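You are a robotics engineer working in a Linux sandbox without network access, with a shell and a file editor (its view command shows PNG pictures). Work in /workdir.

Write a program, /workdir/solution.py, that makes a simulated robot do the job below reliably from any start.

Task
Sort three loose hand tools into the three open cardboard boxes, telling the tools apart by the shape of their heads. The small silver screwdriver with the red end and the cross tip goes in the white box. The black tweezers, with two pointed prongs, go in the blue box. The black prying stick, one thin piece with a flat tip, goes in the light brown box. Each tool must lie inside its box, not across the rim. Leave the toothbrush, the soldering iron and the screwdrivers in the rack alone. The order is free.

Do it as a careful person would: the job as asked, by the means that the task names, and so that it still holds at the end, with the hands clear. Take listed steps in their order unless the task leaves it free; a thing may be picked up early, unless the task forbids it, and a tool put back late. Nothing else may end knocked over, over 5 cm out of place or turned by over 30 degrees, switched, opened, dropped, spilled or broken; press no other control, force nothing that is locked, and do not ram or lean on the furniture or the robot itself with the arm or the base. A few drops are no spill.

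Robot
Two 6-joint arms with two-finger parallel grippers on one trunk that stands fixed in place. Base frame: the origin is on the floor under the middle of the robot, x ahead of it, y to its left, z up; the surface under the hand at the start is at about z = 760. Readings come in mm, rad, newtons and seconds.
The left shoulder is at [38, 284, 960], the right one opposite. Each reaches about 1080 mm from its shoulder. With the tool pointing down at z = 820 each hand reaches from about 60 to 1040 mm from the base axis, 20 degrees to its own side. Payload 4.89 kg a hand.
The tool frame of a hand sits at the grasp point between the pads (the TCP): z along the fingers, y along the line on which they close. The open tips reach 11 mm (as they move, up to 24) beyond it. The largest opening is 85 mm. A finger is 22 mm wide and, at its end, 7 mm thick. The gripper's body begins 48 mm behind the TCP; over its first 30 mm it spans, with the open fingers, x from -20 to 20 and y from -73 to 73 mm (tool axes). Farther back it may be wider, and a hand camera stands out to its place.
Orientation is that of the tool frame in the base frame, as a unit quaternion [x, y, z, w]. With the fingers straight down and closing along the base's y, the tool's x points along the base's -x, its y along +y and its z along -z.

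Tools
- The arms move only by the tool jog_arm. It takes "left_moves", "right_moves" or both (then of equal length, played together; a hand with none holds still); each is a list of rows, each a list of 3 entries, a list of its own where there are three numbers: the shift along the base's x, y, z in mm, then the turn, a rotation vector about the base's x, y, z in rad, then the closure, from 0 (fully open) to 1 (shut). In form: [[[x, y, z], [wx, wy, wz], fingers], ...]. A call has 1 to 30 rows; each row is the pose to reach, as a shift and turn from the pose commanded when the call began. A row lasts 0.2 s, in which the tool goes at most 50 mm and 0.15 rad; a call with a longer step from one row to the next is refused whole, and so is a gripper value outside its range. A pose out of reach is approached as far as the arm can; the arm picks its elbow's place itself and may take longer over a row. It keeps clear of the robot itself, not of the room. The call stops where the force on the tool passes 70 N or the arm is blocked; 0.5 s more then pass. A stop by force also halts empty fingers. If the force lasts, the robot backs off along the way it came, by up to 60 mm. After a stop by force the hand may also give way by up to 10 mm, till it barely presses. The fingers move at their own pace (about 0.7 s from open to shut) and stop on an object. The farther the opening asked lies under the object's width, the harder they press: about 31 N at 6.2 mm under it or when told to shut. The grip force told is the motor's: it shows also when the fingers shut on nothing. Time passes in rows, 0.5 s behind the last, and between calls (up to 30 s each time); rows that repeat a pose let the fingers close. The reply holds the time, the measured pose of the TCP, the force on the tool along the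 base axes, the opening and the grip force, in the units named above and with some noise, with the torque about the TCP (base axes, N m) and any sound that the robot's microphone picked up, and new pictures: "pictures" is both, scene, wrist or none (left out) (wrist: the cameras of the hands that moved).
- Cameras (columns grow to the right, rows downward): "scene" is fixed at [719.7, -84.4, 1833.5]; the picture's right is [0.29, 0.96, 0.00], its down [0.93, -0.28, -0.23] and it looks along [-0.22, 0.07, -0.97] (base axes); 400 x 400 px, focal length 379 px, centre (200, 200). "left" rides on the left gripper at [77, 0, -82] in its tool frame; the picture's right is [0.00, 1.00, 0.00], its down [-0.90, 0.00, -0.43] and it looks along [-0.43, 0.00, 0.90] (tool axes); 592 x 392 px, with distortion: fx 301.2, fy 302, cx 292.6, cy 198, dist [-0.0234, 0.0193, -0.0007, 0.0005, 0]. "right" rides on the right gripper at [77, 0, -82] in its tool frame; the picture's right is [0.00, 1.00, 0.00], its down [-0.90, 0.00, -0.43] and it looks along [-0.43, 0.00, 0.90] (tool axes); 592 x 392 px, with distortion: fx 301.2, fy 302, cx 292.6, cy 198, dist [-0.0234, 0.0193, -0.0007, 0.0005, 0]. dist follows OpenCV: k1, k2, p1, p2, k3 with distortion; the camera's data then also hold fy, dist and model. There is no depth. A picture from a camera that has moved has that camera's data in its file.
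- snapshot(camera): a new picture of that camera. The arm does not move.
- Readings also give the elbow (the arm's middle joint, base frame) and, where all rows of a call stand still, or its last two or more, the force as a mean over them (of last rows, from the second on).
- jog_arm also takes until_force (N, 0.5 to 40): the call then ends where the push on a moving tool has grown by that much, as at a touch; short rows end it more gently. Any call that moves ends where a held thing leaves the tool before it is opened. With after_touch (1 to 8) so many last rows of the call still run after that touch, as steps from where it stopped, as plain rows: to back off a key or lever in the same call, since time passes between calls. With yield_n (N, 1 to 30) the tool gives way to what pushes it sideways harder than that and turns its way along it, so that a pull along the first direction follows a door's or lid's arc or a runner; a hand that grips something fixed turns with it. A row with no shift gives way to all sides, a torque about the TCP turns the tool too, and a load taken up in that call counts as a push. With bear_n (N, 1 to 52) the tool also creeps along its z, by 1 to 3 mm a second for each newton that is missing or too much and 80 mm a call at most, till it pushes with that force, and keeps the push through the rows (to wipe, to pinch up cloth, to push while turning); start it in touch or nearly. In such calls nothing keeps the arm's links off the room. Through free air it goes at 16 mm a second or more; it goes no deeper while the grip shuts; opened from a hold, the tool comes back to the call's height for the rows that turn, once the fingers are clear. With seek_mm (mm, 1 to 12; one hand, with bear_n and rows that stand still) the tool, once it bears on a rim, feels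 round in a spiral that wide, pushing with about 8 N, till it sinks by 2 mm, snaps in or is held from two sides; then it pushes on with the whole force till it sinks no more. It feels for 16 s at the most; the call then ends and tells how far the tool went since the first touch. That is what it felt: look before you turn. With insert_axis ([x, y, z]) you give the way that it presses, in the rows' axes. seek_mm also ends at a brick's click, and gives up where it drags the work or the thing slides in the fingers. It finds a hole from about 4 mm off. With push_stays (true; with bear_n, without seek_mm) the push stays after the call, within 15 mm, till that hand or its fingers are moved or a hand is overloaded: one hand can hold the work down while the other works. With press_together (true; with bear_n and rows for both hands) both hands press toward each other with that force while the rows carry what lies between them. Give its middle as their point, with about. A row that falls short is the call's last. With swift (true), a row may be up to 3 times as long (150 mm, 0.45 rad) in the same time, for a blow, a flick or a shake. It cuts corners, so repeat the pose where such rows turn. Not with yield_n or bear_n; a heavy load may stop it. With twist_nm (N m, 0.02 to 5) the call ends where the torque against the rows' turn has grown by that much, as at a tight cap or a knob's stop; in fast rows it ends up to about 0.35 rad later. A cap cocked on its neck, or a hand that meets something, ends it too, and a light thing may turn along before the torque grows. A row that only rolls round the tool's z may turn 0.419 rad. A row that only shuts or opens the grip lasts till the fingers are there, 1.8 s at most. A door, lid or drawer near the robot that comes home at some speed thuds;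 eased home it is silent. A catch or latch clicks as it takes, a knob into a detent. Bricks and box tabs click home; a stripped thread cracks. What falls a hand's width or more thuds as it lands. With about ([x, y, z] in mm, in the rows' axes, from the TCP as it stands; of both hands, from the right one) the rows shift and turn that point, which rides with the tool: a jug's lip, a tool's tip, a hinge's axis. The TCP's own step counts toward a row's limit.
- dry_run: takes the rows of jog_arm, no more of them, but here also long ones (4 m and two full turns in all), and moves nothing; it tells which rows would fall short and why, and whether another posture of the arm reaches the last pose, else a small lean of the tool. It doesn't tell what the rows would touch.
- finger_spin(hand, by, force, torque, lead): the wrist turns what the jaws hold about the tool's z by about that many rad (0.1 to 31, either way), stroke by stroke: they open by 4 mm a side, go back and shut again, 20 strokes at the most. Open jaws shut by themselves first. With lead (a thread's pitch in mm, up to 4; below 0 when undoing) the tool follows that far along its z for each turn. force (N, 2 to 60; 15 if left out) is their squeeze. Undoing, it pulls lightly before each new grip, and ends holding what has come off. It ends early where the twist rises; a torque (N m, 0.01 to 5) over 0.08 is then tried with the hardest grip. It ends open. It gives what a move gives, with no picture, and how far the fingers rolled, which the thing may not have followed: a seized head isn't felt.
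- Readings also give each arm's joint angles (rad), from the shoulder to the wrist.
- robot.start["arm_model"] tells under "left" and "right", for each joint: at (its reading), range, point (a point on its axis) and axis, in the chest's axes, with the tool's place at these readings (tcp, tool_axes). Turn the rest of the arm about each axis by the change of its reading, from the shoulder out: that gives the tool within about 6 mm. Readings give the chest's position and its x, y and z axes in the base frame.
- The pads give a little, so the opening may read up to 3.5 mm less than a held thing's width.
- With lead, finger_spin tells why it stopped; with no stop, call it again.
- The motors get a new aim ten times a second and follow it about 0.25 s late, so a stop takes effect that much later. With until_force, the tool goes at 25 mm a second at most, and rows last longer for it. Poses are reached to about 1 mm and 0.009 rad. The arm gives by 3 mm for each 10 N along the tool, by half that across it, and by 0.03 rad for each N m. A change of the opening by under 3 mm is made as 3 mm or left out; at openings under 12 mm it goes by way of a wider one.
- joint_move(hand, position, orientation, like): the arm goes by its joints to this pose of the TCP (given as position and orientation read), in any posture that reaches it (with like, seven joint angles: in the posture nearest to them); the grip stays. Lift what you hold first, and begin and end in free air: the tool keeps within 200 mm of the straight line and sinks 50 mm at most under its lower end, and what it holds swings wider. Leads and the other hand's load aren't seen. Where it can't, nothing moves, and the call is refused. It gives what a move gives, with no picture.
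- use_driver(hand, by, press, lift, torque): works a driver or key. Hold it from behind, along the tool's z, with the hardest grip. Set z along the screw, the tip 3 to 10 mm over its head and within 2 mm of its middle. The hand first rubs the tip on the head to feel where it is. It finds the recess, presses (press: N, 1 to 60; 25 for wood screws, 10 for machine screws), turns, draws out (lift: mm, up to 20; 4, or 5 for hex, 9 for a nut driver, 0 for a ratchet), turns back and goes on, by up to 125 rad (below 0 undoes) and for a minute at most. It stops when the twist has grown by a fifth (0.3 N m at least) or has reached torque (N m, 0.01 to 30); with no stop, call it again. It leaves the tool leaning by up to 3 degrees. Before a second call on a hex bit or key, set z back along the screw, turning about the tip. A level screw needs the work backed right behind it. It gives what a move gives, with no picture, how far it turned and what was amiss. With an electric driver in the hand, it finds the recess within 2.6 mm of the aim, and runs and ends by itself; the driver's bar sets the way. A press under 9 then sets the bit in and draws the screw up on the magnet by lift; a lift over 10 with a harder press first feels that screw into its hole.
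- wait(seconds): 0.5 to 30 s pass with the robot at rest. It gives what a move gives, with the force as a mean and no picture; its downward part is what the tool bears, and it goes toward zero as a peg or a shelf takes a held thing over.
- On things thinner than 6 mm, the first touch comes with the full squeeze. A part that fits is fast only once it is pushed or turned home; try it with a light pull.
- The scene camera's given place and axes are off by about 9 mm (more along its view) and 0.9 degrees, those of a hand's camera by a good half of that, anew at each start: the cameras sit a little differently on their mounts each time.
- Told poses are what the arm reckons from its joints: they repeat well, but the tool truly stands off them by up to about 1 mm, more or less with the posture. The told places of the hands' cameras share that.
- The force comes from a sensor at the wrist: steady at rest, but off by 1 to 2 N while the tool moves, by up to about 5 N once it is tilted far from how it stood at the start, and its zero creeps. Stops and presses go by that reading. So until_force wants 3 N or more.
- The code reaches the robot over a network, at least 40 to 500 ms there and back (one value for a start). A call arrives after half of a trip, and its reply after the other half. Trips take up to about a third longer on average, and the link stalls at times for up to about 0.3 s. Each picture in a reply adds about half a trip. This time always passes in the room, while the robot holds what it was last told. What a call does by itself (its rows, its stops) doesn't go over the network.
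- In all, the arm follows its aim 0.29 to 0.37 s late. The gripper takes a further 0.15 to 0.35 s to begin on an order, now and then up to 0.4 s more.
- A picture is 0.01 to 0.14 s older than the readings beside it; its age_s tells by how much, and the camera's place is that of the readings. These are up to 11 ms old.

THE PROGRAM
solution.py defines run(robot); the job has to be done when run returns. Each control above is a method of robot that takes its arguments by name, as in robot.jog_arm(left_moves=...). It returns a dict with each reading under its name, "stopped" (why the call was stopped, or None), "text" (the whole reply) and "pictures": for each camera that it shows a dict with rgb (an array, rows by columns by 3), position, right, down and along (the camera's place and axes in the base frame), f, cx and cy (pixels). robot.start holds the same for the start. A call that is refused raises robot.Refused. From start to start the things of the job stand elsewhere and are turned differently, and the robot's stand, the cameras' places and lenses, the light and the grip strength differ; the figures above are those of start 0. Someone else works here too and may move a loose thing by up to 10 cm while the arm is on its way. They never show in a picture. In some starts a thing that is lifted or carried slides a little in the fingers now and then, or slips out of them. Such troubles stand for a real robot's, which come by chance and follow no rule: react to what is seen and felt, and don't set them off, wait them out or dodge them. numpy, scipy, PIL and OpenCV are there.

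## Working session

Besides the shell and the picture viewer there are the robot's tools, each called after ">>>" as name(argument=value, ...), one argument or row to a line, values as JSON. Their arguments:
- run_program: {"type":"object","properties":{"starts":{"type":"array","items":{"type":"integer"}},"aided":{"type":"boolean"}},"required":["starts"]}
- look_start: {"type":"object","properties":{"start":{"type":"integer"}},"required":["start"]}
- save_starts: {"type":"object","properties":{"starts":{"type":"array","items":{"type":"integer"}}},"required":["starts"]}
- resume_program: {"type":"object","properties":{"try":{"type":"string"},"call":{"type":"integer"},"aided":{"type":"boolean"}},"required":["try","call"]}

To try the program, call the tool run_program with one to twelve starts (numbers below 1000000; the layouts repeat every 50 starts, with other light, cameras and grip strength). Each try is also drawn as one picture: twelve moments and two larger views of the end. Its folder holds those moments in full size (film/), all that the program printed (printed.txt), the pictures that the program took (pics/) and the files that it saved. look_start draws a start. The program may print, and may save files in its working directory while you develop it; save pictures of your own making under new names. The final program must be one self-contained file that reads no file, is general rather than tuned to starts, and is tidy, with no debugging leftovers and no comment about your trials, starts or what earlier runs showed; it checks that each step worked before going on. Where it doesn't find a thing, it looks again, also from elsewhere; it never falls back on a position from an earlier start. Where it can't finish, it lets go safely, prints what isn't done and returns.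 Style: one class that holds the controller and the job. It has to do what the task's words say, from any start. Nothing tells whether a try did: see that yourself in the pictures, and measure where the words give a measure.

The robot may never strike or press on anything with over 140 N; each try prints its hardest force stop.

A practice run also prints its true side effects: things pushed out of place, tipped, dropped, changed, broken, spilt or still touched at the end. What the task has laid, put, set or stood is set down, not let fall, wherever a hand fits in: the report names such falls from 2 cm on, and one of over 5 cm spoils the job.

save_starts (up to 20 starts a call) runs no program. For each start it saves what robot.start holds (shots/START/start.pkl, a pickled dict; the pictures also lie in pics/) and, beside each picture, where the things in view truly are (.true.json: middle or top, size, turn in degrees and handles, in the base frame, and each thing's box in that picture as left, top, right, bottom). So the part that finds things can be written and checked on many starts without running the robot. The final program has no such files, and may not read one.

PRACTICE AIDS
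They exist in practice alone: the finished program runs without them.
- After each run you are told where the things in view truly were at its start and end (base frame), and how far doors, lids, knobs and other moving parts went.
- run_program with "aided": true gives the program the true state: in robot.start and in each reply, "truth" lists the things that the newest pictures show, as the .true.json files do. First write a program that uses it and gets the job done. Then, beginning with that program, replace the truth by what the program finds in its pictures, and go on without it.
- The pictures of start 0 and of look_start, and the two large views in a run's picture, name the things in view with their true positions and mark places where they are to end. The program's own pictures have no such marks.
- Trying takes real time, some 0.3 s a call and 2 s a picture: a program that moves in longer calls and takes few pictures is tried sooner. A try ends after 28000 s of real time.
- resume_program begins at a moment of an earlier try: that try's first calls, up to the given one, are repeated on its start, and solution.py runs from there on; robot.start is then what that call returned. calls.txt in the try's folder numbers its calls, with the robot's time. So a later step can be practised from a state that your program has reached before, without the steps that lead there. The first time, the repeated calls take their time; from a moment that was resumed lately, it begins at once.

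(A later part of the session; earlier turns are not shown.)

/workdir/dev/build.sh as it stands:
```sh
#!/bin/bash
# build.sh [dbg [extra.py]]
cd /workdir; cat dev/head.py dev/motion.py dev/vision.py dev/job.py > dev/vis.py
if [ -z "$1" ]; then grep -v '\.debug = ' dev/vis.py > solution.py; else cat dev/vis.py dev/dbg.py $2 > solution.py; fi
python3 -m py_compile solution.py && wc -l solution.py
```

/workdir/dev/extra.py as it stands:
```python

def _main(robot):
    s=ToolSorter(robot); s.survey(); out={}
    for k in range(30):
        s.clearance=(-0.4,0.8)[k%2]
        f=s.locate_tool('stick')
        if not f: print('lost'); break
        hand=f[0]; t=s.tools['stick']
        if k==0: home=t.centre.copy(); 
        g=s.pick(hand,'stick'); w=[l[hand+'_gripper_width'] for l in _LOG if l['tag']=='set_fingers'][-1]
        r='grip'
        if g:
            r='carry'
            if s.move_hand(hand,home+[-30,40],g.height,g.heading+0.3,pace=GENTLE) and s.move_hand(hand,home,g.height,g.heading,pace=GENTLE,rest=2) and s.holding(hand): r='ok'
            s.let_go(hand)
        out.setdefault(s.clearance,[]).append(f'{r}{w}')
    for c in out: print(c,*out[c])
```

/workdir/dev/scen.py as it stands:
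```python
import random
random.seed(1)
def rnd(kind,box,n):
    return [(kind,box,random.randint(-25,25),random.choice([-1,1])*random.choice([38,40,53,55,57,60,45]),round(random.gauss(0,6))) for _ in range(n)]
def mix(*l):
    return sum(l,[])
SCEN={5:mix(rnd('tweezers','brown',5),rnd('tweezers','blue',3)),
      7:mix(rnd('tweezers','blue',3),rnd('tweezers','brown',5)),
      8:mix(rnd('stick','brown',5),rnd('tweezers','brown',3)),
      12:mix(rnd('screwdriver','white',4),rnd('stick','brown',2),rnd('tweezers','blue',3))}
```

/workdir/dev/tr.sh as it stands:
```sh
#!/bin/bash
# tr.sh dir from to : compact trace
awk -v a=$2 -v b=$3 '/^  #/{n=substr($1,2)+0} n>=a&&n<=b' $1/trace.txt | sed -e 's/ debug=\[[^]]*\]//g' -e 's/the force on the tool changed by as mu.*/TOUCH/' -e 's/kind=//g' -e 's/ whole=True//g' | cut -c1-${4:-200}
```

>>> run_program(
  starts=[52,53,55,57,58,62,72,75],
  aided=true,
)

```text
start 52: the program ran to its end; ended at 146 s after 55 calls; force stops 0; side effects: none; picture: runs/014_start52/film.png
truly, at the start (base frame, mm): cross screwdriver middle [624.0, -342.0, 766.0], turned 90.0 degrees; display box middle [640.0, -200.0, 772.0], turned -180.0 degrees; tweezers middle [555.0, 328.0, 763.0], turned -130.0 degrees; back glass box middle [640.0, -50.0, 772.0], turned -180.0 degrees; nylon spudger middle [665.0, 435.0, 762.0], turned -174.0 degrees; glass guard box middle [599.0, 118.0, 772.0], turned 80.0 degrees; tweezers leg middle [553.0, 332.0, 763.0], turned to -0.0 degrees (shut 0.0, open 5.0); bottle cap middle [860.0, 265.0, 872.0], turned 30.0 degrees; bottle cap middle [890.0, 345.0, 892.0], turned 30.0 degrees; three-wing screwdriver middle [797.0, 172.0, 822.0], turned 90.0 degrees; bit case lid middle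 [832.0, -265.0, 780.0], turned to -0.0 degrees (shut 0.0, open 110.0); solder reel middle [810.0, -370.0, 774.0], turned 110.0 degrees; flat screwdriver middle [797.0, 148.0, 822.0], turned 90.0 degrees; bit case middle [830.0, -265.0, 769.0], turned 90.0 degrees; star screwdriver middle [797.0, 124.0, 822.0], turned 90.0 degrees; jar lid middle [925.0, -240.0, 832.0], turned 100.0 degrees
truly, at the end (base frame, mm): cross screwdriver middle [633.0, -196.0, 770.0], turned 88.0 degrees; display box middle [640.0, -199.0, 772.0], turned -180.0 degrees; tweezers middle [643.0, -50.0, 767.0], turned 179.0 degrees; back glass box middle [640.0, -52.0, 772.0], turned -180.0 degrees; nylon spudger middle [597.0, 120.0, 766.0], turned -100.0 degrees; glass guard box middle [599.0, 118.0, 772.0], turned 80.0 degrees; soldering iron middle [805.0, 433.0, 798.0], turned 90.0 degrees; bottle cap middle [890.0, 345.0, 892.0], turned 30.0 degrees; bottle cap middle [860.0, 265.0, 872.0], turned 30.0 degrees; solder reel middle [810.0, -370.0, 774.0], turned 110.0 degrees; iron rest middle [805.0, 460.0, 781.0], turned 90.0 degrees; three-wing screwdriver middle [797.0, 172.0, 822.0], turned 90.0 degrees; flat screwdriver middle [797.0, 148.0, 822.0], turned 90.0 degrees; bit case lid middle [832.0, -265.0, 780.0], turned to -0.0 degrees (shut 0.0, open 110.0); distilled water bottle middle [890.0, 345.0, 827.0], turned 30.0 degrees; alcohol refill bottle middle [860.0, 265.0, 817.0], turned 30.0 degrees
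truly, parts that move: tweezers leg turns from 0 (shut) to 5 (open) degrees: -0 at the start, -0 to 5.2 on the way, -0 at the end; bit case lid turns from 0 (shut) to 110 (open) degrees: -0 at the start, -0 to -0 on the way, -0 at the end; bottle side slides from 0 (shut) to 5 (open) mm: -0 at the start, -0 to -0 on the way, -0 at the end; soldering dial turns from 0 (shut) to 180 (open) degrees: 0 at the start, 0 to 0 on the way, 0 at the end
s True 1; s True 1; unconfirmed; s True 2; s True 1; s True 1; s True 2; Done: the screwdriver in the white box
Done: the tweezers in the blue box
Done: the stick in the brown box

start 53: the program ran to its end; ended at 169 s after 60 calls; force stops 0; side effects: none; picture: runs/014_start53/film.png
truly, at the start (base frame, mm): cross screwdriver middle [674.0, -292.0, 766.0], turned 90.0 degrees; display box middle [642.0, -154.0, 772.0], turned 120.0 degrees; tweezers middle [670.0, 467.0, 763.0], turned -61.0 degrees; back glass box middle [674.0, 21.0, 772.0], turned -4.0 degrees; nylon spudger middle [674.0, 334.0, 762.0], turned 163.0 degrees; glass guard box middle [690.0, 150.0, 772.0], turned -180.0 degrees; tweezers leg middle [665.0, 467.0, 763.0], turned to -0.0 degrees (shut 0.0, open 5.0); bottle cap middle [940.0, 395.0, 892.0], turned 30.0 degrees; bottle cap middle [910.0, 315.0, 872.0], turned 30.0 degrees; soldering iron middle [855.0, 483.0, 798.0], turned 90.0 degrees; three-wing screwdriver middle [847.0, 222.0, 822.0], turned 90.0 degrees; iron rest middle [855.0, 510.0, 781.0], turned 90.0 degrees; flat screwdriver middle [847.0, 198.0, 822.0], turned 90.0 degrees; alcohol refill bottle middle [910.0, 315.0, 817.0], turned 30.0 degrees; distilled water bottle middle [940.0, 395.0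, 827.0], turned 30.0 degrees; star screwdriver middle [847.0, 174.0, 822.0], turned 90.0 degrees
truly, at the end (base frame, mm): cross screwdriver middle [638.0, -151.0, 770.0], turned 29.0 degrees; display box middle [642.0, -154.0, 772.0], turned 120.0 degrees; tweezers middle [679.0, 21.0, 767.0], turned -4.0 degrees; back glass box middle [674.0, 21.0, 772.0], turned -4.0 degrees; nylon spudger middle [695.0, 149.0, 766.0], turned -180.0 degrees; glass guard box middle [690.0, 150.0, 772.0], turned 180.0 degrees; bottle cap middle [910.0, 315.0, 872.0], turned 30.0 degrees; three-wing screwdriver middle [847.0, 222.0, 822.0], turned 90.0 degrees; soldering iron middle [855.0, 483.0, 798.0], turned 90.0 degrees; flat screwdriver middle [847.0, 198.0, 822.0], turned 90.0 degrees; solder reel middle [860.0, -320.0, 774.0], turned 110.0 degrees; star screwdriver middle [847.0, 174.0, 822.0], turned 90.0 degrees; iron rest middle [855.0, 510.0, 781.0], turned 90.0 degrees
truly, parts that move: tweezers leg turns from 0 (shut) to 5 (open) degrees: -0 at the start, -0 to 5.1 on the way, -0 at the end; bit case lid turns from 0 (shut) to 110 (open) degrees: -0 at the start, -0 to -0 on the way, -0 at the end
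s True 1; s True 1; s True 2; s True 1; s True 1; s True 2; Done: the screwdriver in the white box
Done: the tweezers in the blue box
Done: the stick in the brown box

start 55: the program ran to its end; ended at 161 s after 53 calls; force stops 0; side effects: none; picture: runs/014_start55/film.png
truly, at the start (base frame, mm): cross screwdriver middle [624.0, -292.0, 766.0], turned 90.0 degrees; display box middle [587.0, -169.0, 772.0], turned -137.0 degrees; tweezers middle [682.0, 502.0, 763.0], turned -174.0 degrees; back glass box middle [628.0, 11.0, 772.0], turned -6.0 degrees; nylon spudger middle [606.0, 378.0, 762.0], turned -73.0 degrees; glass guard box middle [597.0, 182.0, 772.0], turned 8.0 degrees; three-wing screwdriver middle [797.0, 222.0, 822.0], turned 90.0 degrees; flat screwdriver middle [797.0, 198.0, 822.0], turned 90.0 degrees; star screwdriver middle [797.0, 174.0, 822.0], turned 90.0 degrees; bottle cap middle [860.0, 315.0, 872.0], turned 30.0 degrees; bit case lid middle [831.0, -215.0, 780.0], turned to -0.0 degrees (shut 0.0, open 110.0); bit case middle [830.0, -215.0, 769.0], turned 90.0 degrees; screwdriver rack middle [795.0, 185.0, 794.0], turned 90.0 degrees; solder reel middle [810.0, -320.0, 774.0], turned 110.0 degrees; customer phone middle [835.0, -95.0, 764.0], turned 92.0 degrees; bottle cap middle [890.0, 395.0, 892.0], turned 30.0 degrees
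truly, at the end (base frame, mm): cross screwdriver middle [626.0, -180.0, 770.0], turned 134.0 degrees; display box middle [628.0, -178.0, 772.0], turned -135.0 degrees; tweezers middle [632.0, 8.0, 767.0], turned 175.0 degrees; back glass box middle [628.0, 11.0, 772.0], turned -6.0 degrees; nylon spudger middle [597.0, 181.0, 766.0], turned 8.0 degrees; glass guard box middle [597.0, 182.0, 772.0], turned 8.0 degrees; bottle cap middle [860.0, 315.0, 872.0], turned 30.0 degrees; bottle cap middle [890.0, 395.0, 892.0], turned 30.0 degrees; three-wing screwdriver middle [797.0, 222.0, 822.0], turned 90.0 degrees; soldering iron middle [805.0, 483.0, 798.0], turned 90.0 degrees; flat screwdriver middle [797.0, 198.0, 822.0], turned 90.0 degrees; solder reel middle [810.0, -320.0, 774.0], turned 110.0 degrees; star screwdriver middle [797.0, 174.0, 822.0], turned 90.0 degrees; iron rest middle [805.0, 510.0, 781.0], turned 90.0 degrees; alcohol refill bottle middle [860.0, 315.0, 817.0], turned 30.0 degrees; distilled water bottle middle [890.0, 395.0, 827.0], turned 30.0 degrees
truly, parts that move: bit case lid turns from 0 (shut) to 110 (open) degrees: -0 at the start, -0 to -0 on the way, -0 at the end; tweezers leg turns from 0 (shut) to 5 (open) degrees: -0 at the start, -0 to 5.1 on the way, -0 at the end; soldering dial turns from 0 (shut) to 180 (open) degrees: 0 at the start, 0 to 0 on the way, 0 at the end
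s True 1; s True 1; s True 1; s True 1; s True 1; s True 1; Done: the screwdriver in the white box
Done: the tweezers in the blue box
Done: the stick in the brown box

start 57: the program ran to its end; ended at 148 s after 54 calls; force stops 0; side effects: none; picture: runs/014_start57/film.png
truly, at the start (base frame, mm): cross screwdriver middle [624.0, -392.0, 766.0], turned 90.0 degrees; display box middle [596.0, -269.0, 772.0], turned -166.0 degrees; tweezers middle [690.0, 176.0, 763.0], turned -169.0 degrees; back glass box middle [640.0, -100.0, 772.0], turned -180.0 degrees; nylon spudger middle [662.0, 377.0, 762.0], turned -125.0 degrees; glass guard box middle [596.0, 66.0, 772.0], turned 6.0 degrees; tweezers leg middle [691.0, 181.0, 763.0], turned to -0.0 degrees (shut 0.0, open 5.0); three-wing screwdriver middle [797.0, 122.0, 822.0], turned 90.0 degrees; flat screwdriver middle [797.0, 98.0, 822.0], turned 90.0 degrees; star screwdriver middle [797.0, 74.0, 822.0], turned 90.0 degrees; bottle cap middle [860.0, 215.0, 872.0], turned 30.0 degrees; screwdriver rack middle [795.0, 85.0, 794.0], turned 90.0 degrees; bottle cap middle [890.0, 295.0, 892.0], turned 30.0 degrees; alcohol refill bottle middle [860.0, 215.0, 817.0], turned 30.0 degrees; bit case lid middle [831.0, -315.0, 780.0], turned to -0.0 degrees (shut 0.0, open 110.0)
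truly, at the end (base frame, mm): cross screwdriver middle [590.0, -267.0, 770.0], turned 101.0 degrees; display box middle [596.0, -269.0, 772.0], turned -166.0 degrees; tweezers middle [642.0, -100.0, 767.0], turned 179.0 degrees; back glass box middle [640.0, -101.0, 772.0], turned -180.0 degrees; nylon spudger middle [596.0, 65.0, 766.0], turned -174.0 degrees; glass guard box middle [596.0, 66.0, 772.0], turned 6.0 degrees; soldering iron middle [805.0, 383.0, 798.0], turned 90.0 degrees; solder reel middle [810.0, -420.0, 774.0], turned 110.0 degrees; iron rest middle [805.0, 410.0, 781.0], turned 90.0 degrees; bottle cap middle [860.0, 215.0, 872.0], turned 30.0 degrees; bit case lid middle [831.0, -315.0, 780.0], turned to -0.0 degrees (shut 0.0, open 110.0); bit case middle [830.0, -315.0, 769.0], turned 90.0 degrees; distilled water bottle middle [890.0, 295.0, 827.0], turned 30.0 degrees; three-wing screwdriver middle [797.0, 122.0, 822.0], turned 90.0 degrees; tweezers leg middle [645.0, -95.0, 767.0], turned to -0.0 degrees (shut 0.0, open 5.0); alcohol refill bottle middle [860.0, 215.0, 817.0], turned 30.0 degrees
truly, parts that move: tweezers leg turns from 0 (shut) to 5 (open) degrees: -0 at the start, -0 to 5.2 on the way, -0 at the end; bit case lid turns from 0 (shut) to 110 (open) degrees: -0 at the start, -0 to -0 on the way, -0 at the end; soldering dial turns from 0 (shut) to 180 (open) degrees: 0 at the start, 0 to 0 on the way, 0 at the end; bottle side slides from 0 (shut) to 5 (open) mm: -0 at the start, -0 to -0 on the way, -0 at the end
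s True 1; s True 1; s True 1; s True 1; s True 1; s True 1; Done: the screwdriver in the white box
Done: the tweezers in the blue box
Done: the stick in the brown box

start 58: the program ran to its end; ended at 174 s after 60 calls; force stops 0; side effects: none; picture: runs/014_start58/film.png
truly, at the start (base frame, mm): cross screwdriver middle [624.0, -342.0, 766.0], turned 90.0 degrees; display box middle [640.0, -200.0, 772.0], turned -180.0 degrees; tweezers middle [712.0, 302.0, 763.0], turned 109.0 degrees; back glass box middle [640.0, -50.0, 772.0], turned -180.0 degrees; nylon spudger middle [590.0, 360.0, 762.0], turned -93.0 degrees; glass guard box middle [648.0, 93.0, 772.0], turned -12.0 degrees; three-wing screwdriver middle [797.0, 172.0, 822.0], turned 90.0 degrees; flat screwdriver middle [797.0, 148.0, 822.0], turned 90.0 degrees; tweezers leg middle [717.0, 301.0, 763.0], turned to -0.0 degrees (shut 0.0, open 5.0); star screwdriver middle [797.0, 124.0, 822.0], turned 90.0 degrees; bottle cap middle [860.0, 265.0, 872.0], turned 30.0 degrees; screwdriver rack middle [795.0, 135.0, 794.0], turned 90.0 degrees; alcohol refill bottle middle [860.0, 265.0, 817.0], turned 30.0 degrees; bottle cap middle [890.0, 345.0, 892.0], turned 30.0 degrees; bit case lid middle [831.0, -265.0, 780.0], turned to -0.0 degrees (shut 0.0, open 110.0); customer phone middle [835.0, -145.0, 764.0], turned 92.0 degrees
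truly, at the end (base frame, mm): cross screwdriver middle [629.0, -199.0, 770.0], turned 89.0 degrees; display box middle [640.0, -200.0, 772.0], turned -180.0 degrees; tweezers middle [642.0, -52.0, 767.0], turned -179.0 degrees; back glass box middle [640.0, -50.0, 772.0], turned 180.0 degrees; nylon spudger middle [650.0, 91.0, 766.0], turned 169.0 degrees; glass guard box middle [648.0, 93.0, 772.0], turned -12.0 degrees; soldering iron middle [805.0, 433.0, 798.0], turned 90.0 degrees; bottle cap middle [890.0, 345.0, 892.0], turned 30.0 degrees; bottle cap middle [860.0, 265.0, 872.0], turned 30.0 degrees; solder reel middle [810.0, -370.0, 774.0], turned 110.0 degrees; iron rest middle [805.0, 460.0, 781.0], turned 90.0 degrees; three-wing screwdriver middle [797.0, 172.0, 822.0], turned 90.0 degrees; flat screwdriver middle [797.0, 148.0, 822.0], turned 90.0 degrees; distilled water bottle middle [890.0, 345.0, 827.0], turned 30.0 degrees; bit case lid middle [831.0, -265.0, 780.0], turned to -0.0 degrees (shut 0.0, open 110.0); alcohol refill bottle middle [860.0, 265.0, 817.0], turned 30.0 degrees
truly, parts that move: tweezers leg turns from 0 (shut) to 5 (open) degrees: -0 at the start, -0 to 5.1 on the way, -0 at the end; bit case lid turns from 0 (shut) to 110 (open) degrees: -0 at the start, -0 to -0 on the way, -0 at the end
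s True 1; s True 2; s True 1; s True 1; s True 2; s True 1; Done: the screwdriver in the white box
Done: the tweezers in the blue box
Done: the stick in the brown box

start 62: the program ran to its end; ended at 147 s after 56 calls; force stops 0; side effects: none; picture: runs/014_start62/film.png
truly, at the start (base frame, mm): cross screwdriver middle [624.0, -342.0, 766.0], turned 90.0 degrees; display box middle [588.0, -206.0, 772.0], turned 73.0 degrees; tweezers middle [731.0, 284.0, 763.0], turned -107.0 degrees; back glass box middle [582.0, -24.0, 772.0], turned 173.0 degrees; nylon spudger middle [551.0, 485.0, 762.0], turned -159.0 degrees; glass guard box middle [632.0, 126.0, 772.0], turned 175.0 degrees; three-wing screwdriver middle [797.0, 172.0, 822.0], turned 90.0 degrees; flat screwdriver middle [797.0, 148.0, 822.0], turned 90.0 degrees; star screwdriver middle [797.0, 124.0, 822.0], turned 90.0 degrees; tweezers leg middle [728.0, 288.0, 763.0], turned to -0.0 degrees (shut 0.0, open 5.0); bit case lid middle [831.0, -265.0, 780.0], turned to -0.0 degrees (shut 0.0, open 110.0); screwdriver rack middle [795.0, 135.0, 794.0], turned 90.0 degrees; bit case middle [830.0, -265.0, 769.0], turned 90.0 degrees; solder reel middle [810.0, -370.0, 774.0], turned 110.0 degrees; bottle cap middle [860.0, 265.0, 872.0], turned 30.0 degrees; customer phone middle [835.0, -145.0, 764.0], turned 92.0 degrees
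truly, at the end (base frame, mm): cross screwdriver middle [643.0, -226.0, 770.0], turned 156.0 degrees; display box middle [645.0, -220.0, 772.0], turned 69.0 degrees; tweezers middle [589.0, -25.0, 767.0], turned 172.0 degrees; back glass box middle [582.0, -24.0, 772.0], turned 173.0 degrees; nylon spudger middle [633.0, 126.0, 766.0], turned 175.0 degrees; glass guard box middle [632.0, 126.0, 772.0], turned 175.0 degrees; soldering iron middle [805.0, 433.0, 798.0], turned 90.0 degrees; bottle cap middle [890.0, 345.0, 892.0], turned 30.0 degrees; bottle cap middle [860.0, 265.0, 872.0], turned 30.0 degrees; solder reel middle [810.0, -370.0, 774.0], turned 110.0 degrees; iron rest middle [805.0, 460.0, 781.0], turned 90.0 degrees; three-wing screwdriver middle [797.0, 172.0, 822.0], turned 90.0 degrees; flat screwdriver middle [797.0, 148.0, 822.0], turned 90.0 degrees; bit case lid middle [831.0, -265.0, 780.0], turned to -0.0 degrees (shut 0.0, open 110.0); distilled water bottle middle [890.0, 345.0, 827.0], turned 30.0 degrees; alcohol refill bottle middle [860.0, 265.0, 817.0], turned 30.0 degrees
truly, parts that move: tweezers leg turns from 0 (shut) to 5 (open) degrees: -0 at the start, -0 to 5.1 on the way, -0 at the end; bit case lid turns from 0 (shut) to 110 (open) degrees: -0 at the start, -0 to -0 on the way, -0 at the end; bottle side slides from 0 (shut) to 5 (open) mm: -0 at the start, -0 to -0 on the way, -0 at the end
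note_block; s True 2; s True 1; s True 1; s True 2; s True 1; s True 1; Done: the screwdriver in the white box
Done: the tweezers in the blue box
Done: the stick in the brown box

start 72: the program ran to its end; ended at 164 s after 54 calls; force stops 0; side effects: none; picture: runs/014_start72/film.png
truly, at the start (base frame, mm): cross screwdriver middle [674.0, -342.0, 766.0], turned 90.0 degrees; display box middle [639.0, -220.0, 772.0], turned -174.0 degrees; tweezers middle [763.0, 246.0, 763.0], turned -141.0 degrees; back glass box middle [628.0, -57.0, 772.0], turned -13.0 degrees; nylon spudger middle [680.0, 463.0, 762.0], turned -175.0 degrees; glass guard box middle [690.0, 100.0, 772.0], turned -180.0 degrees; tweezers leg middle [762.0, 251.0, 763.0], turned to -0.0 degrees (shut 0.0, open 5.0); bottle cap middle [910.0, 265.0, 872.0], turned 30.0 degrees; bottle cap middle [940.0, 345.0, 892.0], turned 30.0 degrees; three-wing screwdriver middle [847.0, 172.0, 822.0], turned 90.0 degrees; flat screwdriver middle [847.0, 148.0, 822.0], turned 90.0 degrees; soldering iron middle [855.0, 433.0, 798.0], turned 90.0 degrees; star screwdriver middle [847.0, 124.0, 822.0], turned 90.0 degrees; alcohol refill bottle middle [910.0, 265.0, 817.0], turned 30.0 degrees; iron rest middle [855.0, 460.0, 781.0], turned 90.0 degrees; distilled water bottle middle [940.0, 345.0, 827.0], turned 30.0 degrees
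truly, at the end (base frame, mm): cross screwdriver middle [633.0, -216.0, 770.0], turned 93.0 degrees; display box middle [639.0, -220.0, 772.0], turned -174.0 degrees; tweezers middle [632.0, -56.0, 767.0], turned 166.0 degrees; back glass box middle [628.0, -57.0, 772.0], turned -12.0 degrees; nylon spudger middle [691.0, 100.0, 766.0], turned -179.0 degrees; glass guard box middle [690.0, 100.0, 772.0], turned -180.0 degrees; soldering iron middle [855.0, 433.0, 798.0], turned 90.0 degrees; bottle cap middle [940.0, 345.0, 892.0], turned 30.0 degrees; bottle cap middle [910.0, 265.0, 872.0], turned 30.0 degrees; solder reel middle [860.0, -370.0, 774.0], turned 110.0 degrees; iron rest middle [855.0, 460.0, 781.0], turned 90.0 degrees; three-wing screwdriver middle [847.0, 172.0, 822.0], turned 90.0 degrees
truly, parts that move: tweezers leg turns from 0 (shut) to 5 (open) degrees: -0 at the start, -0 to 5.1 on the way, -0 at the end; bit case lid turns from 0 (shut) to 110 (open) degrees: -0 at the start, -0 to -0 on the way, -0 at the end; soldering dial turns from 0 (shut) to 180 (open) degrees: 0 at the start, 0 to 0 on the way, 0 at the end
s True 1; s True 1; s True 1; s True 1; s True 1; s True 1; Done: the screwdriver in the white box
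Done: the tweezers in the blue box
Done: the stick in the brown box

start 75: the program ran to its end; ended at 167 s after 60 calls; force stops 0; side effects: none; picture: runs/014_start75/film.png
truly, at the start (base frame, mm): cross screwdriver middle [574.0, -392.0, 766.0], turned 90.0 degrees; display box middle [504.0, -256.0, 772.0], turned 90.0 degrees; tweezers middle [686.0, 417.0, 763.0], turned 75.0 degrees; back glass box middle [590.0, -100.0, 772.0], turned -180.0 degrees; nylon spudger middle [606.0, 406.0, 762.0], turned -84.0 degrees; glass guard box middle [578.0, 91.0, 772.0], turned -8.0 degrees; three-wing screwdriver middle [747.0, 122.0, 822.0], turned 90.0 degrees; bottle cap middle [810.0, 215.0, 872.0], turned 30.0 degrees; flat screwdriver middle [747.0, 98.0, 822.0], turned 90.0 degrees; star screwdriver middle [747.0, 74.0, 822.0], turned 90.0 degrees; bottle cap middle [840.0, 295.0, 892.0], turned 30.0 degrees; screwdriver rack middle [745.0, 85.0, 794.0], turned 90.0 degrees; alcohol refill bottle middle [810.0, 215.0, 817.0], turned 30.0 degrees; bit case lid middle [781.0, -315.0, 780.0], turned to -0.0 degrees (shut 0.0, open 110.0); customer phone middle [785.0, -195.0, 764.0], turned 92.0 degrees; bit case middle [780.0, -315.0, 769.0], turned 90.0 degrees
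truly, at the end (base frame, mm): cross screwdriver middle [504.0, -263.0, 770.0], turned 178.0 degrees; display box middle [504.0, -256.0, 772.0], turned 89.0 degrees; tweezers middle [594.0, -99.0, 767.0], turned -1.0 degrees; back glass box middle [590.0, -102.0, 772.0], turned 180.0 degrees; nylon spudger middle [586.0, 89.0, 766.0], turned -7.0 degrees; glass guard box middle [578.0, 91.0, 772.0], turned -8.0 degrees; soldering iron middle [755.0, 383.0, 798.0], turned 90.0 degrees; bottle cap middle [840.0, 295.0, 892.0], turned 30.0 degrees; solder reel middle [760.0, -420.0, 774.0], turned 110.0 degrees; iron rest middle [755.0, 410.0, 781.0], turned 90.0 degrees; bottle cap middle [810.0, 215.0, 872.0], turned 30.0 degrees; bit case lid middle [781.0, -315.0, 780.0], turned to -0.0 degrees (shut 0.0, open 110.0); soldering dial middle [847.0, 501.0, 844.0], turned to 0.0 degrees (shut 0.0, open 180.0); bit case middle [780.0, -315.0, 769.0], turned 90.0 degrees; distilled water bottle middle [840.0, 295.0, 827.0], turned 30.0 degrees; three-wing screwdriver middle [747.0, 122.0, 822.0], turned 90.0 degrees
truly, parts that move: bit case lid turns from 0 (shut) to 110 (open) degrees: -0 at the start, -0 to -0 on the way, -0 at the end; tweezers leg turns from 0 (shut) to 5 (open) degrees: -0 at the start, -0 to 5.1 on the way, -0 at the end; soldering dial turns from 0 (shut) to 180 (open) degrees: 0 at the start, 0 to 0 on the way, 0 at the end; soldering station button slides from 0 (shut) to 2 (open) mm: -0 at the start, -0 to -0 on the way, -0 at the end
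s True 1; s True 1; s True 2; s True 1; s True 1; s True 2; Done: the screwdriver in the white box
Done: the tweezers in the blue box
Done: the stick in the brown box
```

```bash
cd /workdir && python3 dev/mkdrop.py && dev/build.sh dbg dev/extra.py
```

```text
1098 solution.py
```

>>> run_program(
  starts=[5,7,8,12],
  aided=true,
)

```text
start 5: the program ran to its end; ended at 708 s after 282 calls; force stops 0; side effects: none; picture: runs/015_start5/film.png
truly, at the start (base frame, mm): cross screwdriver middle [624.0, -292.0, 766.0], turned 90.0 degrees; display box middle [587.0, -169.0, 772.0], turned -137.0 degrees; tweezers middle [682.0, 502.0, 763.0], turned -174.0 degrees; back glass box middle [628.0, 11.0, 772.0], turned -6.0 degrees; nylon spudger middle [606.0, 378.0, 762.0], turned -73.0 degrees; glass guard box middle [597.0, 182.0, 772.0], turned 8.0 degrees; bit case lid middle [831.0, -215.0, 780.0], turned to -0.0 degrees (shut 0.0, open 110.0); three-wing screwdriver middle [797.0, 222.0, 822.0], turned 90.0 degrees; bit case middle [830.0, -215.0, 769.0], turned 90.0 degrees; flat screwdriver middle [797.0, 198.0, 822.0], turned 90.0 degrees; star screwdriver middle [797.0, 174.0, 822.0], turned 90.0 degrees; solder reel middle [810.0, -320.0, 774.0], turned 110.0 degrees; customer phone middle [835.0, -95.0, 764.0], turned 92.0 degrees; jar lid middle [925.0, -190.0, 832.0], turned 100.0 degrees; bottle cap middle [860.0, 315.0, 872.0], turned 30.0 degrees; tweezers leg middle [683.0, 507.0, 763.0], turned to -0.0 degrees (shut 0.0, open 5.0)
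truly, at the end (base frame, mm): cross screwdriver middle [624.0, -292.0, 766.0], turned 90.0 degrees; display box middle [588.0, -177.0, 772.0], turned -140.0 degrees; tweezers middle [636.0, 15.0, 770.0], turned 171.0 degrees; back glass box middle [631.0, 16.0, 772.0], turned -8.0 degrees; nylon spudger middle [606.0, 378.0, 762.0], turned -73.0 degrees; glass guard box middle [656.0, 195.0, 772.0], turned 8.0 degrees; bottle cap middle [860.0, 315.0, 872.0], turned 30.0 degrees; bottle cap middle [890.0, 395.0, 892.0], turned 30.0 degrees; three-wing screwdriver middle [797.0, 222.0, 822.0], turned 90.0 degrees; soldering iron middle [805.0, 483.0, 798.0], turned 90.0 degrees; flat screwdriver middle [797.0, 198.0, 822.0], turned 90.0 degrees; solder reel middle [810.0, -320.0, 774.0], turned 110.0 degrees; star screwdriver middle [797.0, 174.0, 822.0], turned 90.0 degrees; iron rest middle [805.0, 510.0, 781.0], turned 90.0 degrees; alcohol refill bottle middle [860.0, 315.0, 817.0], turned 30.0 degrees; distilled water bottle middle [890.0, 395.0, 827.0], turned 30.0 degrees
truly, parts that move: bit case lid turns from 0 (shut) to 110 (open) degrees: -0 at the start, -0 to -0 on the way, -0 at the end; tweezers leg turns from 0 (shut) to 5 (open) degrees: -0 at the start, -0 to 5.2 on the way, -0 at the end; soldering dial turns from 0 (shut) to 180 (open) degrees: 0 at the start, 0 to 0 on the way, 0 at the end

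#14 tw br (-16,-71,7d,t180,z3) s True 2;  boxmove 60
#39 tw br (-8,85,9d,t0,z3) s True 2; 
#65 tw br (-10,-84,14d,t180,z3) s True 2; 
#91 tw br (-1,-64,2d,t90,z6) LOST#101; rim False; draw; s True 3; 
#138 tw br (4,60,3d,t90,z6) rim False; draw; s True 3; 
#175 tw bl (-19,34,2d,t90,z10) rim False; draw; s True 2; end (-9,13,3d,t90,z10)
#206 tw bl (-26,-65,-3d,t180,z3) rim False; draw; s True 3; 
#243 tw bl (-5,-54,-1d,t180,z3) rim False; draw; rim False; draw; s True 4;  boxmove 8

start 7: the program ran to its end; ended at 839 s after 307 calls; force stops 0; side effects: none; picture: runs/015_start7/film.png
truly, at the start (base frame, mm): cross screwdriver middle [624.0, -392.0, 766.0], turned 90.0 degrees; display box middle [596.0, -269.0, 772.0], turned -166.0 degrees; tweezers middle [690.0, 176.0, 763.0], turned -169.0 degrees; back glass box middle [640.0, -100.0, 772.0], turned -180.0 degrees; nylon spudger middle [662.0, 377.0, 762.0], turned -125.0 degrees; glass guard box middle [596.0, 66.0, 772.0], turned 6.0 degrees; bit case lid middle [831.0, -315.0, 780.0], turned to -0.0 degrees (shut 0.0, open 110.0); bit case middle [830.0, -315.0, 769.0], turned 90.0 degrees; jar lid middle [925.0, -290.0, 832.0], turned 100.0 degrees; customer phone middle [835.0, -195.0, 764.0], turned 92.0 degrees; solder reel middle [810.0, -420.0, 774.0], turned 110.0 degrees; tweezers leg middle [691.0, 181.0, 763.0], turned to -0.0 degrees (shut 0.0, open 5.0); three-wing screwdriver middle [797.0, 122.0, 822.0], turned 90.0 degrees; spout cap middle [955.0, -180.0, 867.0], turned 90.0 degrees; customer phone middle [832.0, -108.0, 764.0], turned 88.0 degrees; flat screwdriver middle [797.0, 98.0, 822.0], turned 90.0 degrees
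truly, at the end (base frame, mm): cross screwdriver middle [624.0, -392.0, 766.0], turned 90.0 degrees; display box middle [596.0, -270.0, 772.0], turned -166.0 degrees; tweezers middle [644.0, -97.0, 770.0], turned -180.0 degrees; back glass box middle [642.0, -92.0, 772.0], turned 179.0 degrees; nylon spudger middle [662.0, 377.0, 762.0], turned -125.0 degrees; glass guard box middle [597.0, 66.0, 772.0], turned 6.0 degrees; soldering iron middle [805.0, 383.0, 798.0], turned 90.0 degrees; bottle cap middle [890.0, 295.0, 892.0], turned 30.0 degrees; solder reel middle [810.0, -420.0, 774.0], turned 110.0 degrees; iron rest middle [805.0, 410.0, 781.0], turned 90.0 degrees; bottle cap middle [860.0, 215.0, 872.0], turned 30.0 degrees; bit case lid middle [831.0, -315.0, 780.0], turned to -0.0 degrees (shut 0.0, open 110.0); bit case middle [830.0, -315.0, 769.0], turned 90.0 degrees; distilled water bottle middle [890.0, 295.0, 827.0], turned 30.0 degrees; three-wing screwdriver middle [797.0, 122.0, 822.0], turned 90.0 degrees; soldering iron cord middle [804.0, 592.0, 764.0]
truly, parts that move: bit case lid turns from 0 (shut) to 110 (open) degrees: -0 at the start, -0 to -0 on the way, -0 at the end; tweezers leg turns from 0 (shut) to 5 (open) degrees: -0 at the start, -0 to 5.2 on the way, -0 at the end; soldering dial turns from 0 (shut) to 180 (open) degrees: 0 at the start, 0 to 0 on the way, 0 at the end; focus knob turns from -180 (shut) to 180 (open) degrees: -2.5 at the start, -2.5 to -2.5 on the way, -2.5 at the end; bottle side slides from 0 (shut) to 5 (open) mm: -0 at the start, -0 to -0 on the way, -0 at the end

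#15 tw bl (17,-54,1d,t90,z6) LOST#25; rim False; draw; s True 3; 
#66 tw bl (13,-86,1d,t90,z6) slip grip 221.5 [692.9, -187.3, 826.6]
s True 3; 
#106 tw bl (-23,-88,-9d,t90,z2) s True 2; 
#134 tw br (-22,40,3d,t180,z7) rim False; draw; s True 3; 
#174 tw br (17,-30,-6d,t90,z6) rim False; draw; s True 3; 
#214 tw br (-5,-61,-7d,t90,z2) rim False; draw; s True 3; 
#252 tw br (-1,55,4d,t90,z2) rim False; draw; s True 3; 
#290 tw br (-1,77,-9d,t90,z6) s True 2;

start 8: the program ran to its end; ended at 581 s after 244 calls; force stops 0; side effects: none; picture: runs/015_start8/film.png
truly, at the start (base frame, mm): cross screwdriver middle [624.0, -342.0, 766.0], turned 90.0 degrees; display box middle [640.0, -200.0, 772.0], turned -180.0 degrees; tweezers middle [712.0, 302.0, 763.0], turned 109.0 degrees; back glass box middle [640.0, -50.0, 772.0], turned -180.0 degrees; nylon spudger middle [590.0, 360.0, 762.0], turned -93.0 degrees; glass guard box middle [648.0, 93.0, 772.0], turned -12.0 degrees; bit case lid middle [831.0, -265.0, 780.0], turned to -0.0 degrees (shut 0.0, open 110.0); bit case middle [830.0, -265.0, 769.0], turned 90.0 degrees; solder reel middle [810.0, -370.0, 774.0], turned 110.0 degrees; customer phone middle [835.0, -145.0, 764.0], turned 92.0 degrees; jar lid middle [925.0, -240.0, 832.0], turned 100.0 degrees; tweezers leg middle [717.0, 301.0, 763.0], turned to -0.0 degrees (shut 0.0, open 5.0); three-wing screwdriver middle [797.0, 172.0, 822.0], turned 90.0 degrees; bottle cap middle [860.0, 265.0, 872.0], turned 30.0 degrees; flat screwdriver middle [797.0, 148.0, 822.0], turned 90.0 degrees; bottle cap middle [890.0, 345.0, 892.0], turned 30.0 degrees
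truly, at the end (base frame, mm): cross screwdriver middle [624.0, -342.0, 766.0], turned 90.0 degrees; display box middle [640.0, -200.0, 772.0], turned -180.0 degrees; tweezers middle [644.0, -50.0, 766.0], turned -180.0 degrees; back glass box middle [641.0, -50.0, 772.0], turned 180.0 degrees; nylon spudger middle [641.0, 58.0, 766.0], turned -11.0 degrees; glass guard box middle [649.0, 94.0, 772.0], turned -13.0 degrees; soldering iron middle [805.0, 433.0, 798.0], turned 90.0 degrees; bottle cap middle [890.0, 345.0, 892.0], turned 30.0 degrees; bottle cap middle [860.0, 265.0, 872.0], turned 30.0 degrees; solder reel middle [810.0, -370.0, 774.0], turned 110.0 degrees; iron rest middle [805.0, 460.0, 781.0], turned 90.0 degrees; three-wing screwdriver middle [797.0, 172.0, 822.0], turned 90.0 degrees; flat screwdriver middle [797.0, 148.0, 822.0], turned 90.0 degrees; distilled water bottle middle [890.0, 345.0, 827.0], turned 30.0 degrees; bit case lid middle [831.0, -265.0, 780.0], turned to -0.0 degrees (shut 0.0, open 110.0); alcohol refill bottle middle [860.0, 265.0, 817.0], turned 30.0 degrees
truly, parts that move: bit case lid turns from 0 (shut) to 110 (open) degrees: -0 at the start, -0 to -0 on the way, -0 at the end; tweezers leg turns from 0 (shut) to 5 (open) degrees: -0 at the start, -0 to 5.2 on the way, -0 at the end; soldering dial turns from 0 (shut) to 180 (open) degrees: 0 at the start, 0 to 0 on the way, 0 at the end; bottle side slides from 0 (shut) to 5 (open) mm: -0 at the start, -0 to -0 on the way, -0 at the end
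slip carry 34.7 [614.4, 256.4, 826.7]

#13 st br (-84,206,-59d,t90,z3) s True 2; slip grip 87.5 [648.2, 93.1, 827.0]

#47 st br (25,55,-2d,t180,z2) rim False; draw; s True 3; 
#85 st br (10,-73,-2d,t0,z2) LOST#91; s True 2; 
#113 st br (15,38,-3d,t0,z6) rim False; draw; s True 2; end (4,17,-3d,t0,z6)
#138 st br (0,-35,1d,t180,z6) s True 1; end (0,-35,1d,t180,z6)
#152 tw br (-7,92,-4d,t90,z2) s True 2; 
#177 tw br (-22,38,-4d,t90,z6) rim False; draw; s True 3; 
#214 tw br (12,61,9d,t90,z2) rim False; draw; s True 3;

start 12: the program ran to its end; ended at 838 s after 302 calls; force stops 0; side effects: none; picture: runs/015_start12/film.png
truly, at the start (base frame, mm): cross screwdriver middle [624.0, -342.0, 766.0], turned 90.0 degrees; display box middle [588.0, -206.0, 772.0], turned 73.0 degrees; tweezers middle [731.0, 284.0, 763.0], turned -107.0 degrees; back glass box middle [582.0, -24.0, 772.0], turned 173.0 degrees; nylon spudger middle [551.0, 485.0, 762.0], turned -159.0 degrees; glass guard box middle [632.0, 126.0, 772.0], turned 175.0 degrees; bottle cap middle [860.0, 265.0, 872.0], turned 30.0 degrees; three-wing screwdriver middle [797.0, 172.0, 822.0], turned 90.0 degrees; bottle cap middle [890.0, 345.0, 892.0], turned 30.0 degrees; tweezers leg middle [728.0, 288.0, 763.0], turned to -0.0 degrees (shut 0.0, open 5.0); flat screwdriver middle [797.0, 148.0, 822.0], turned 90.0 degrees; star screwdriver middle [797.0, 124.0, 822.0], turned 90.0 degrees; alcohol refill bottle middle [860.0, 265.0, 817.0], turned 30.0 degrees; bit case lid middle [831.0, -265.0, 780.0], turned to -0.0 degrees (shut 0.0, open 110.0); distilled water bottle middle [890.0, 345.0, 827.0], turned 30.0 degrees; bit case middle [830.0, -265.0, 769.0], turned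 90.0 degrees
truly, at the end (base frame, mm): cross screwdriver middle [587.0, -213.0, 770.0], turned -17.0 degrees; display box middle [590.0, -207.0, 772.0], turned 73.0 degrees; tweezers middle [571.0, -24.0, 767.0], turned 176.0 degrees; back glass box middle [583.0, -25.0, 772.0], turned 175.0 degrees; nylon spudger middle [634.0, 125.0, 766.0], turned 174.0 degrees; glass guard box middle [632.0, 127.0, 772.0], turned 175.0 degrees; soldering iron middle [805.0, 433.0, 798.0], turned 90.0 degrees; bottle cap middle [890.0, 345.0, 892.0], turned 30.0 degrees; bottle cap middle [860.0, 265.0, 872.0], turned 30.0 degrees; solder reel middle [810.0, -370.0, 774.0], turned 110.0 degrees; iron rest middle [805.0, 460.0, 781.0], turned 90.0 degrees; three-wing screwdriver middle [797.0, 172.0, 822.0], turned 90.0 degrees; flat screwdriver middle [797.0, 148.0, 822.0], turned 90.0 degrees; distilled water bottle middle [890.0, 345.0, 827.0], turned 30.0 degrees; bit case lid middle [831.0, -265.0, 780.0], turned to -0.0 degrees (shut 0.0, open 110.0); alcohol refill bottle middle [860.0, 265.0, 817.0], turned 30.0 degrees
truly, parts that move: tweezers leg turns from 0 (shut) to 5 (open) degrees: -0 at the start, -0 to 5.2 on the way, -0 at the end; bit case lid turns from 0 (shut) to 110 (open) degrees: -0 at the start, -0 to -0 on the way, -0 at the end; bottle side slides from 0 (shut) to 5 (open) mm: -0 at the start, -0 to -0 on the way, -0 at the end; soldering dial turns from 0 (shut) to 180 (open) degrees: 0 at the start, 0 to 0 on the way, 0 at the end

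#15 sc wh (-13,-65,0d,t91,z6) rim False; draw; s True 3; 
#52 sc wh (-6,-57,-2d,t91,z6) rim False; draw; rim False; draw; s True 4; 
#100 sc wh (-10,-27,-12d,t91,z10) s True 1; end (-10,-27,-12d,t91,z10)rim False; draw; 
#127 sc wh (-9,-62,-5d,t91,z6) rim False; draw; s True 3; 
#165 st br (28,-57,1d,t0,z2) rim False; draw; s True 3; 
#204 st br (-19,47,-4d,t0,z27) rim True; s True 2; 
#227 tw bl (-9,-75,1d,t0,z3) s True 2; 
#251 tw bl (-2,30,5d,t90,z6) s True 1; end (-2,30,5d,t90,z6)LOST#261; rim False; draw; 
#284 tw bl (23,90,-12d,t180,z3) s True 2; end (-12,-0,1d,t180,z7)
```

```bash
cd /workdir && for a in "5 92 101" "7 16 25" "8 86 91" "12 252 261"; do set -- $a; echo == $1; dev/tr.sh runs/015_start$1 $2 $3 210 | grep -v "rise\|truth" | sed -e 's/ forked=False//g; s/centre=//g; s/find_tools \[\[[^]]*\],\[[^]]*\]\] ->//; s/ w 8[0-9.]* pic//; s/length=/L/g; s/score=/s/g; s/angle=/a/g' | paste -sd' ' | sed 's/  */ /g; s/ #/\n#/g'; done
```

```text
== 5

#93 inspect left 221.8 [666.2, 136.5, 935.1] []
#94 search_views left 224.1 [641.0, 135.8, 1080.2] [<[607.3,373.9] a1.86 L136.5 s1.15 stick>,<[687.0,136.6] a0.20 L151.5 s0.98 forked=True tweezers>]
#95 inspect left 226.5 [687.5, 137.0, 934.0] [<[663.1,131.4] a3.32 L131.5 s0.50 tweezers>]
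#96 inspect left 228.2 [662.9, 131.6, 935.4] []
#97 search_views left 230.6 [725.8, 226.1, 1079.9] [<[663.7,132.2] a3.33 L132.0 s0.76 tweezers>]
#98 inspect left 233.2 [664.0, 132.0, 934.9] []
#99 search_views left 235.7 [725.5, 46.4, 1080.7] [<[675.1,133.2] a0.17 L130.5 s0.44 tweezers>]
#100 inspect left 238.3 [675.6, 133.3, 934.3] []
#101 search_views left 240.8 [795.5, 136.4, 1080.1] [<[1058.3,520.2] a0.01 L112.5 s0.84 whole=False stick>]
== 7

#17 park left 53.9 [560.0, 400.5, 1079.8] w 85.1
#18 inspect right 56.9 [660.8, -156.7, 935.1] []
#19 search_views right 59.5 [635.9, -156.9, 1079.5] [<screwdriver [623.9,-391.9] a3.18 L113.0 s0.97>]
#20 park right 62.3 [559.9, -400.8, 1080.1] w 85.1
#21 search_views left 66.3 [721.0, -66.8, 1079.7] []
#22 park left 70.3 [560.3, 400.3, 1080.1] w 85.1
#23 search_views right 73.1 [720.9, -246.8, 1080.1] [<screwdriver [623.1,-392.3] a3.17 L113.0 s0.50 whole=False>,<[657.1,-152.2] a3.15 L155.5 s1.03 whole=False
#24 inspect right 76.1 [657.3, -152.6, 935.3] []
#25 search_views right 78.9 [790.4, -157.2, 1079.6] []
== 8

#87 inspect left 207.1 [653.8, 40.7, 935.7] []
#88 search_views left 209.3 [629.4, 40.7, 1079.6] [<[714.7,300.7] a1.90 L128.0 s1.46 forked=True tweezers>]
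#89 search_views left 211.4 [713.8, 130.8, 1080.5] [<[714.8,301.7] a1.90 L129.0 s1.43 forked=True tweezers>,<[865.1,-29.9] a-0.02 L113.0 s0.50 tweezers>]
#90 search_views left 213.9 [714.1, -49.5, 1079.9] [<screwdriver [621.5,-340.1] a3.16 L113.0 s0.66 whole=False>]
#91 search_views left 216.1 [783.9, 41.4, 1079.8] [<[715.1,302.4] a1.90 L132.5 s1.32 forked=True tweezers>]
== 12

#253 inspect left 703.3 [587.7, 11.7, 935.1] [<[619.5,127.7] a3.04 L112.5 s1.83 whole=False stick>,<[594.9,4.96] a-0.02 L153.5 s1.07 forked=True tweezers>] see_box [blue] -> <[580.2,-25.6] a-0.12 seen=1.00 s0.97 plain=True> see_box [brown] -> <[631.3,126.7] a-0.10 seen=0.84 s0.79 plain=True> sort [tweezers] -> True
#254 inspect left 705.4 [594.9, 5.1, 935.3] [<[623.1,127.0] a3.04 L120.5 s1.83 whole=False stick>]
#255 search_views left 708.0 [570.3, 4.6, 1080.2] [<screwdriver [585.9,-216.1] a4.40 L113.0 s0.54>,<[631.0,126.2] a3.04 L135.5 s1.62 stick>,<[578.6,5.25]
#256 inspect left 710.7 [578.7, 5.3, 934.9] [<[616.2,127.8] a3.04 L106.0 s1.83 whole=False stick>]
#257 search_views left 713.6 [654.5, 95.2, 1079.5] [<[587.0,4.03] a-0.04 L123.0 s1.45 whole=False stick>,<[630.3,125.8] a3.04 L135.0 s1.58 stick>]
#258 inspect left 716.5 [587.2, 3.3, 935.3] [<screwdriver [586.1,-217.0] a4.39 L113.0 s0.28 whole=False>,<[620.5,127.3] a3.04 L115.5 s1.83 whole=False sti
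#259 search_views left 719.3 [654.7, -84.7, 1079.9] [<screwdriver [585.9,-215.5] a4.40 L113.0 s0.70>,<[580.0,6.20] a3.10 L138.0 s0.63 whole=False tweezers>,<cent
#260 inspect left 722.3 [580.0, 6.4, 935.0] [<[617.4,127.7] a3.04 L109.0 s1.84 whole=False stick>]
#261 search_views left 725.1 [724.8, 4.9, 1080.2] [<[646.8,124.7] a3.04 L103.5 s1.59 whole=False stick>]
```

```bash
cd /workdir && python3 dev/why.py 015_start5:t:93,96,98,100 015_start7:t:18,24 015_start8:s:87,88,89,91 015_start12:t:254,256,258,260; python3 dev/strips.py /tmp/s.png 015_start5:t:93,96 015_start7:t:18,24 015_start8:s:87,88 015_start12:t:254,256
```

```text
015_start5 93 -> tweezers level 0.84 len 119.0 width 6.0 crooked 0.17 dark 0.48 forks [-0.99 -0.94] tapers [1.03 0.72] tint 0.10
015_start5 96 -> tweezers level 0.83 len 121.0 width 6.5 crooked 0.26 dark 0.45 forks [-0.66 -0.94] tapers [1.4  0.72] tint 0.08
015_start5 98 -> None level 0.83 len 163.5 width 6.0 crooked 0.51 dark 0.44
015_start5 100 -> tweezers level 0.89 len 120.0 width 6.0 crooked 0.32 dark 0.53 forks [-0.83 -0.93] tapers [1.44 0.8 ] tint 0.08
015_start7 18 -> None level 2.31 len 178.5 width 7.5 crooked 1.61 dark 1.67
015_start7 24 -> None level 1.93 len 175.5 width 7.5 crooked 0.98 dark 1.49
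015_start8 87 -> None level 1.39 len 174.5 width 6.0 crooked 1.12 dark 0.88
015_start8 88 -> None level 1.28 len 169.5 width 5.0 crooked 0.74 dark 0.70
015_start8 89 -> None level 1.32 len 164.0 width 6.5 crooked 1.21 dark 0.89
015_start8 91 -> None level 1.01 len 0.0
015_start12 254 -> tweezers level 1.22 len 131.0 width 6.0 crooked 0.51 dark 0.38 forks [-0.81 -0.95] tapers [0.85 0.66] tint 0.04
015_start12 256 -> None level 1.03 len 140.5 width 6.5 crooked 1.41 dark 0.49
015_start12 258 -> None level 1.00 len 175.5 width 6.5 crooked 1.41 dark 0.80
015_start12 260 -> None level 1.09 len 138.0 width 6.5 crooked 1.20 dark 0.41
```

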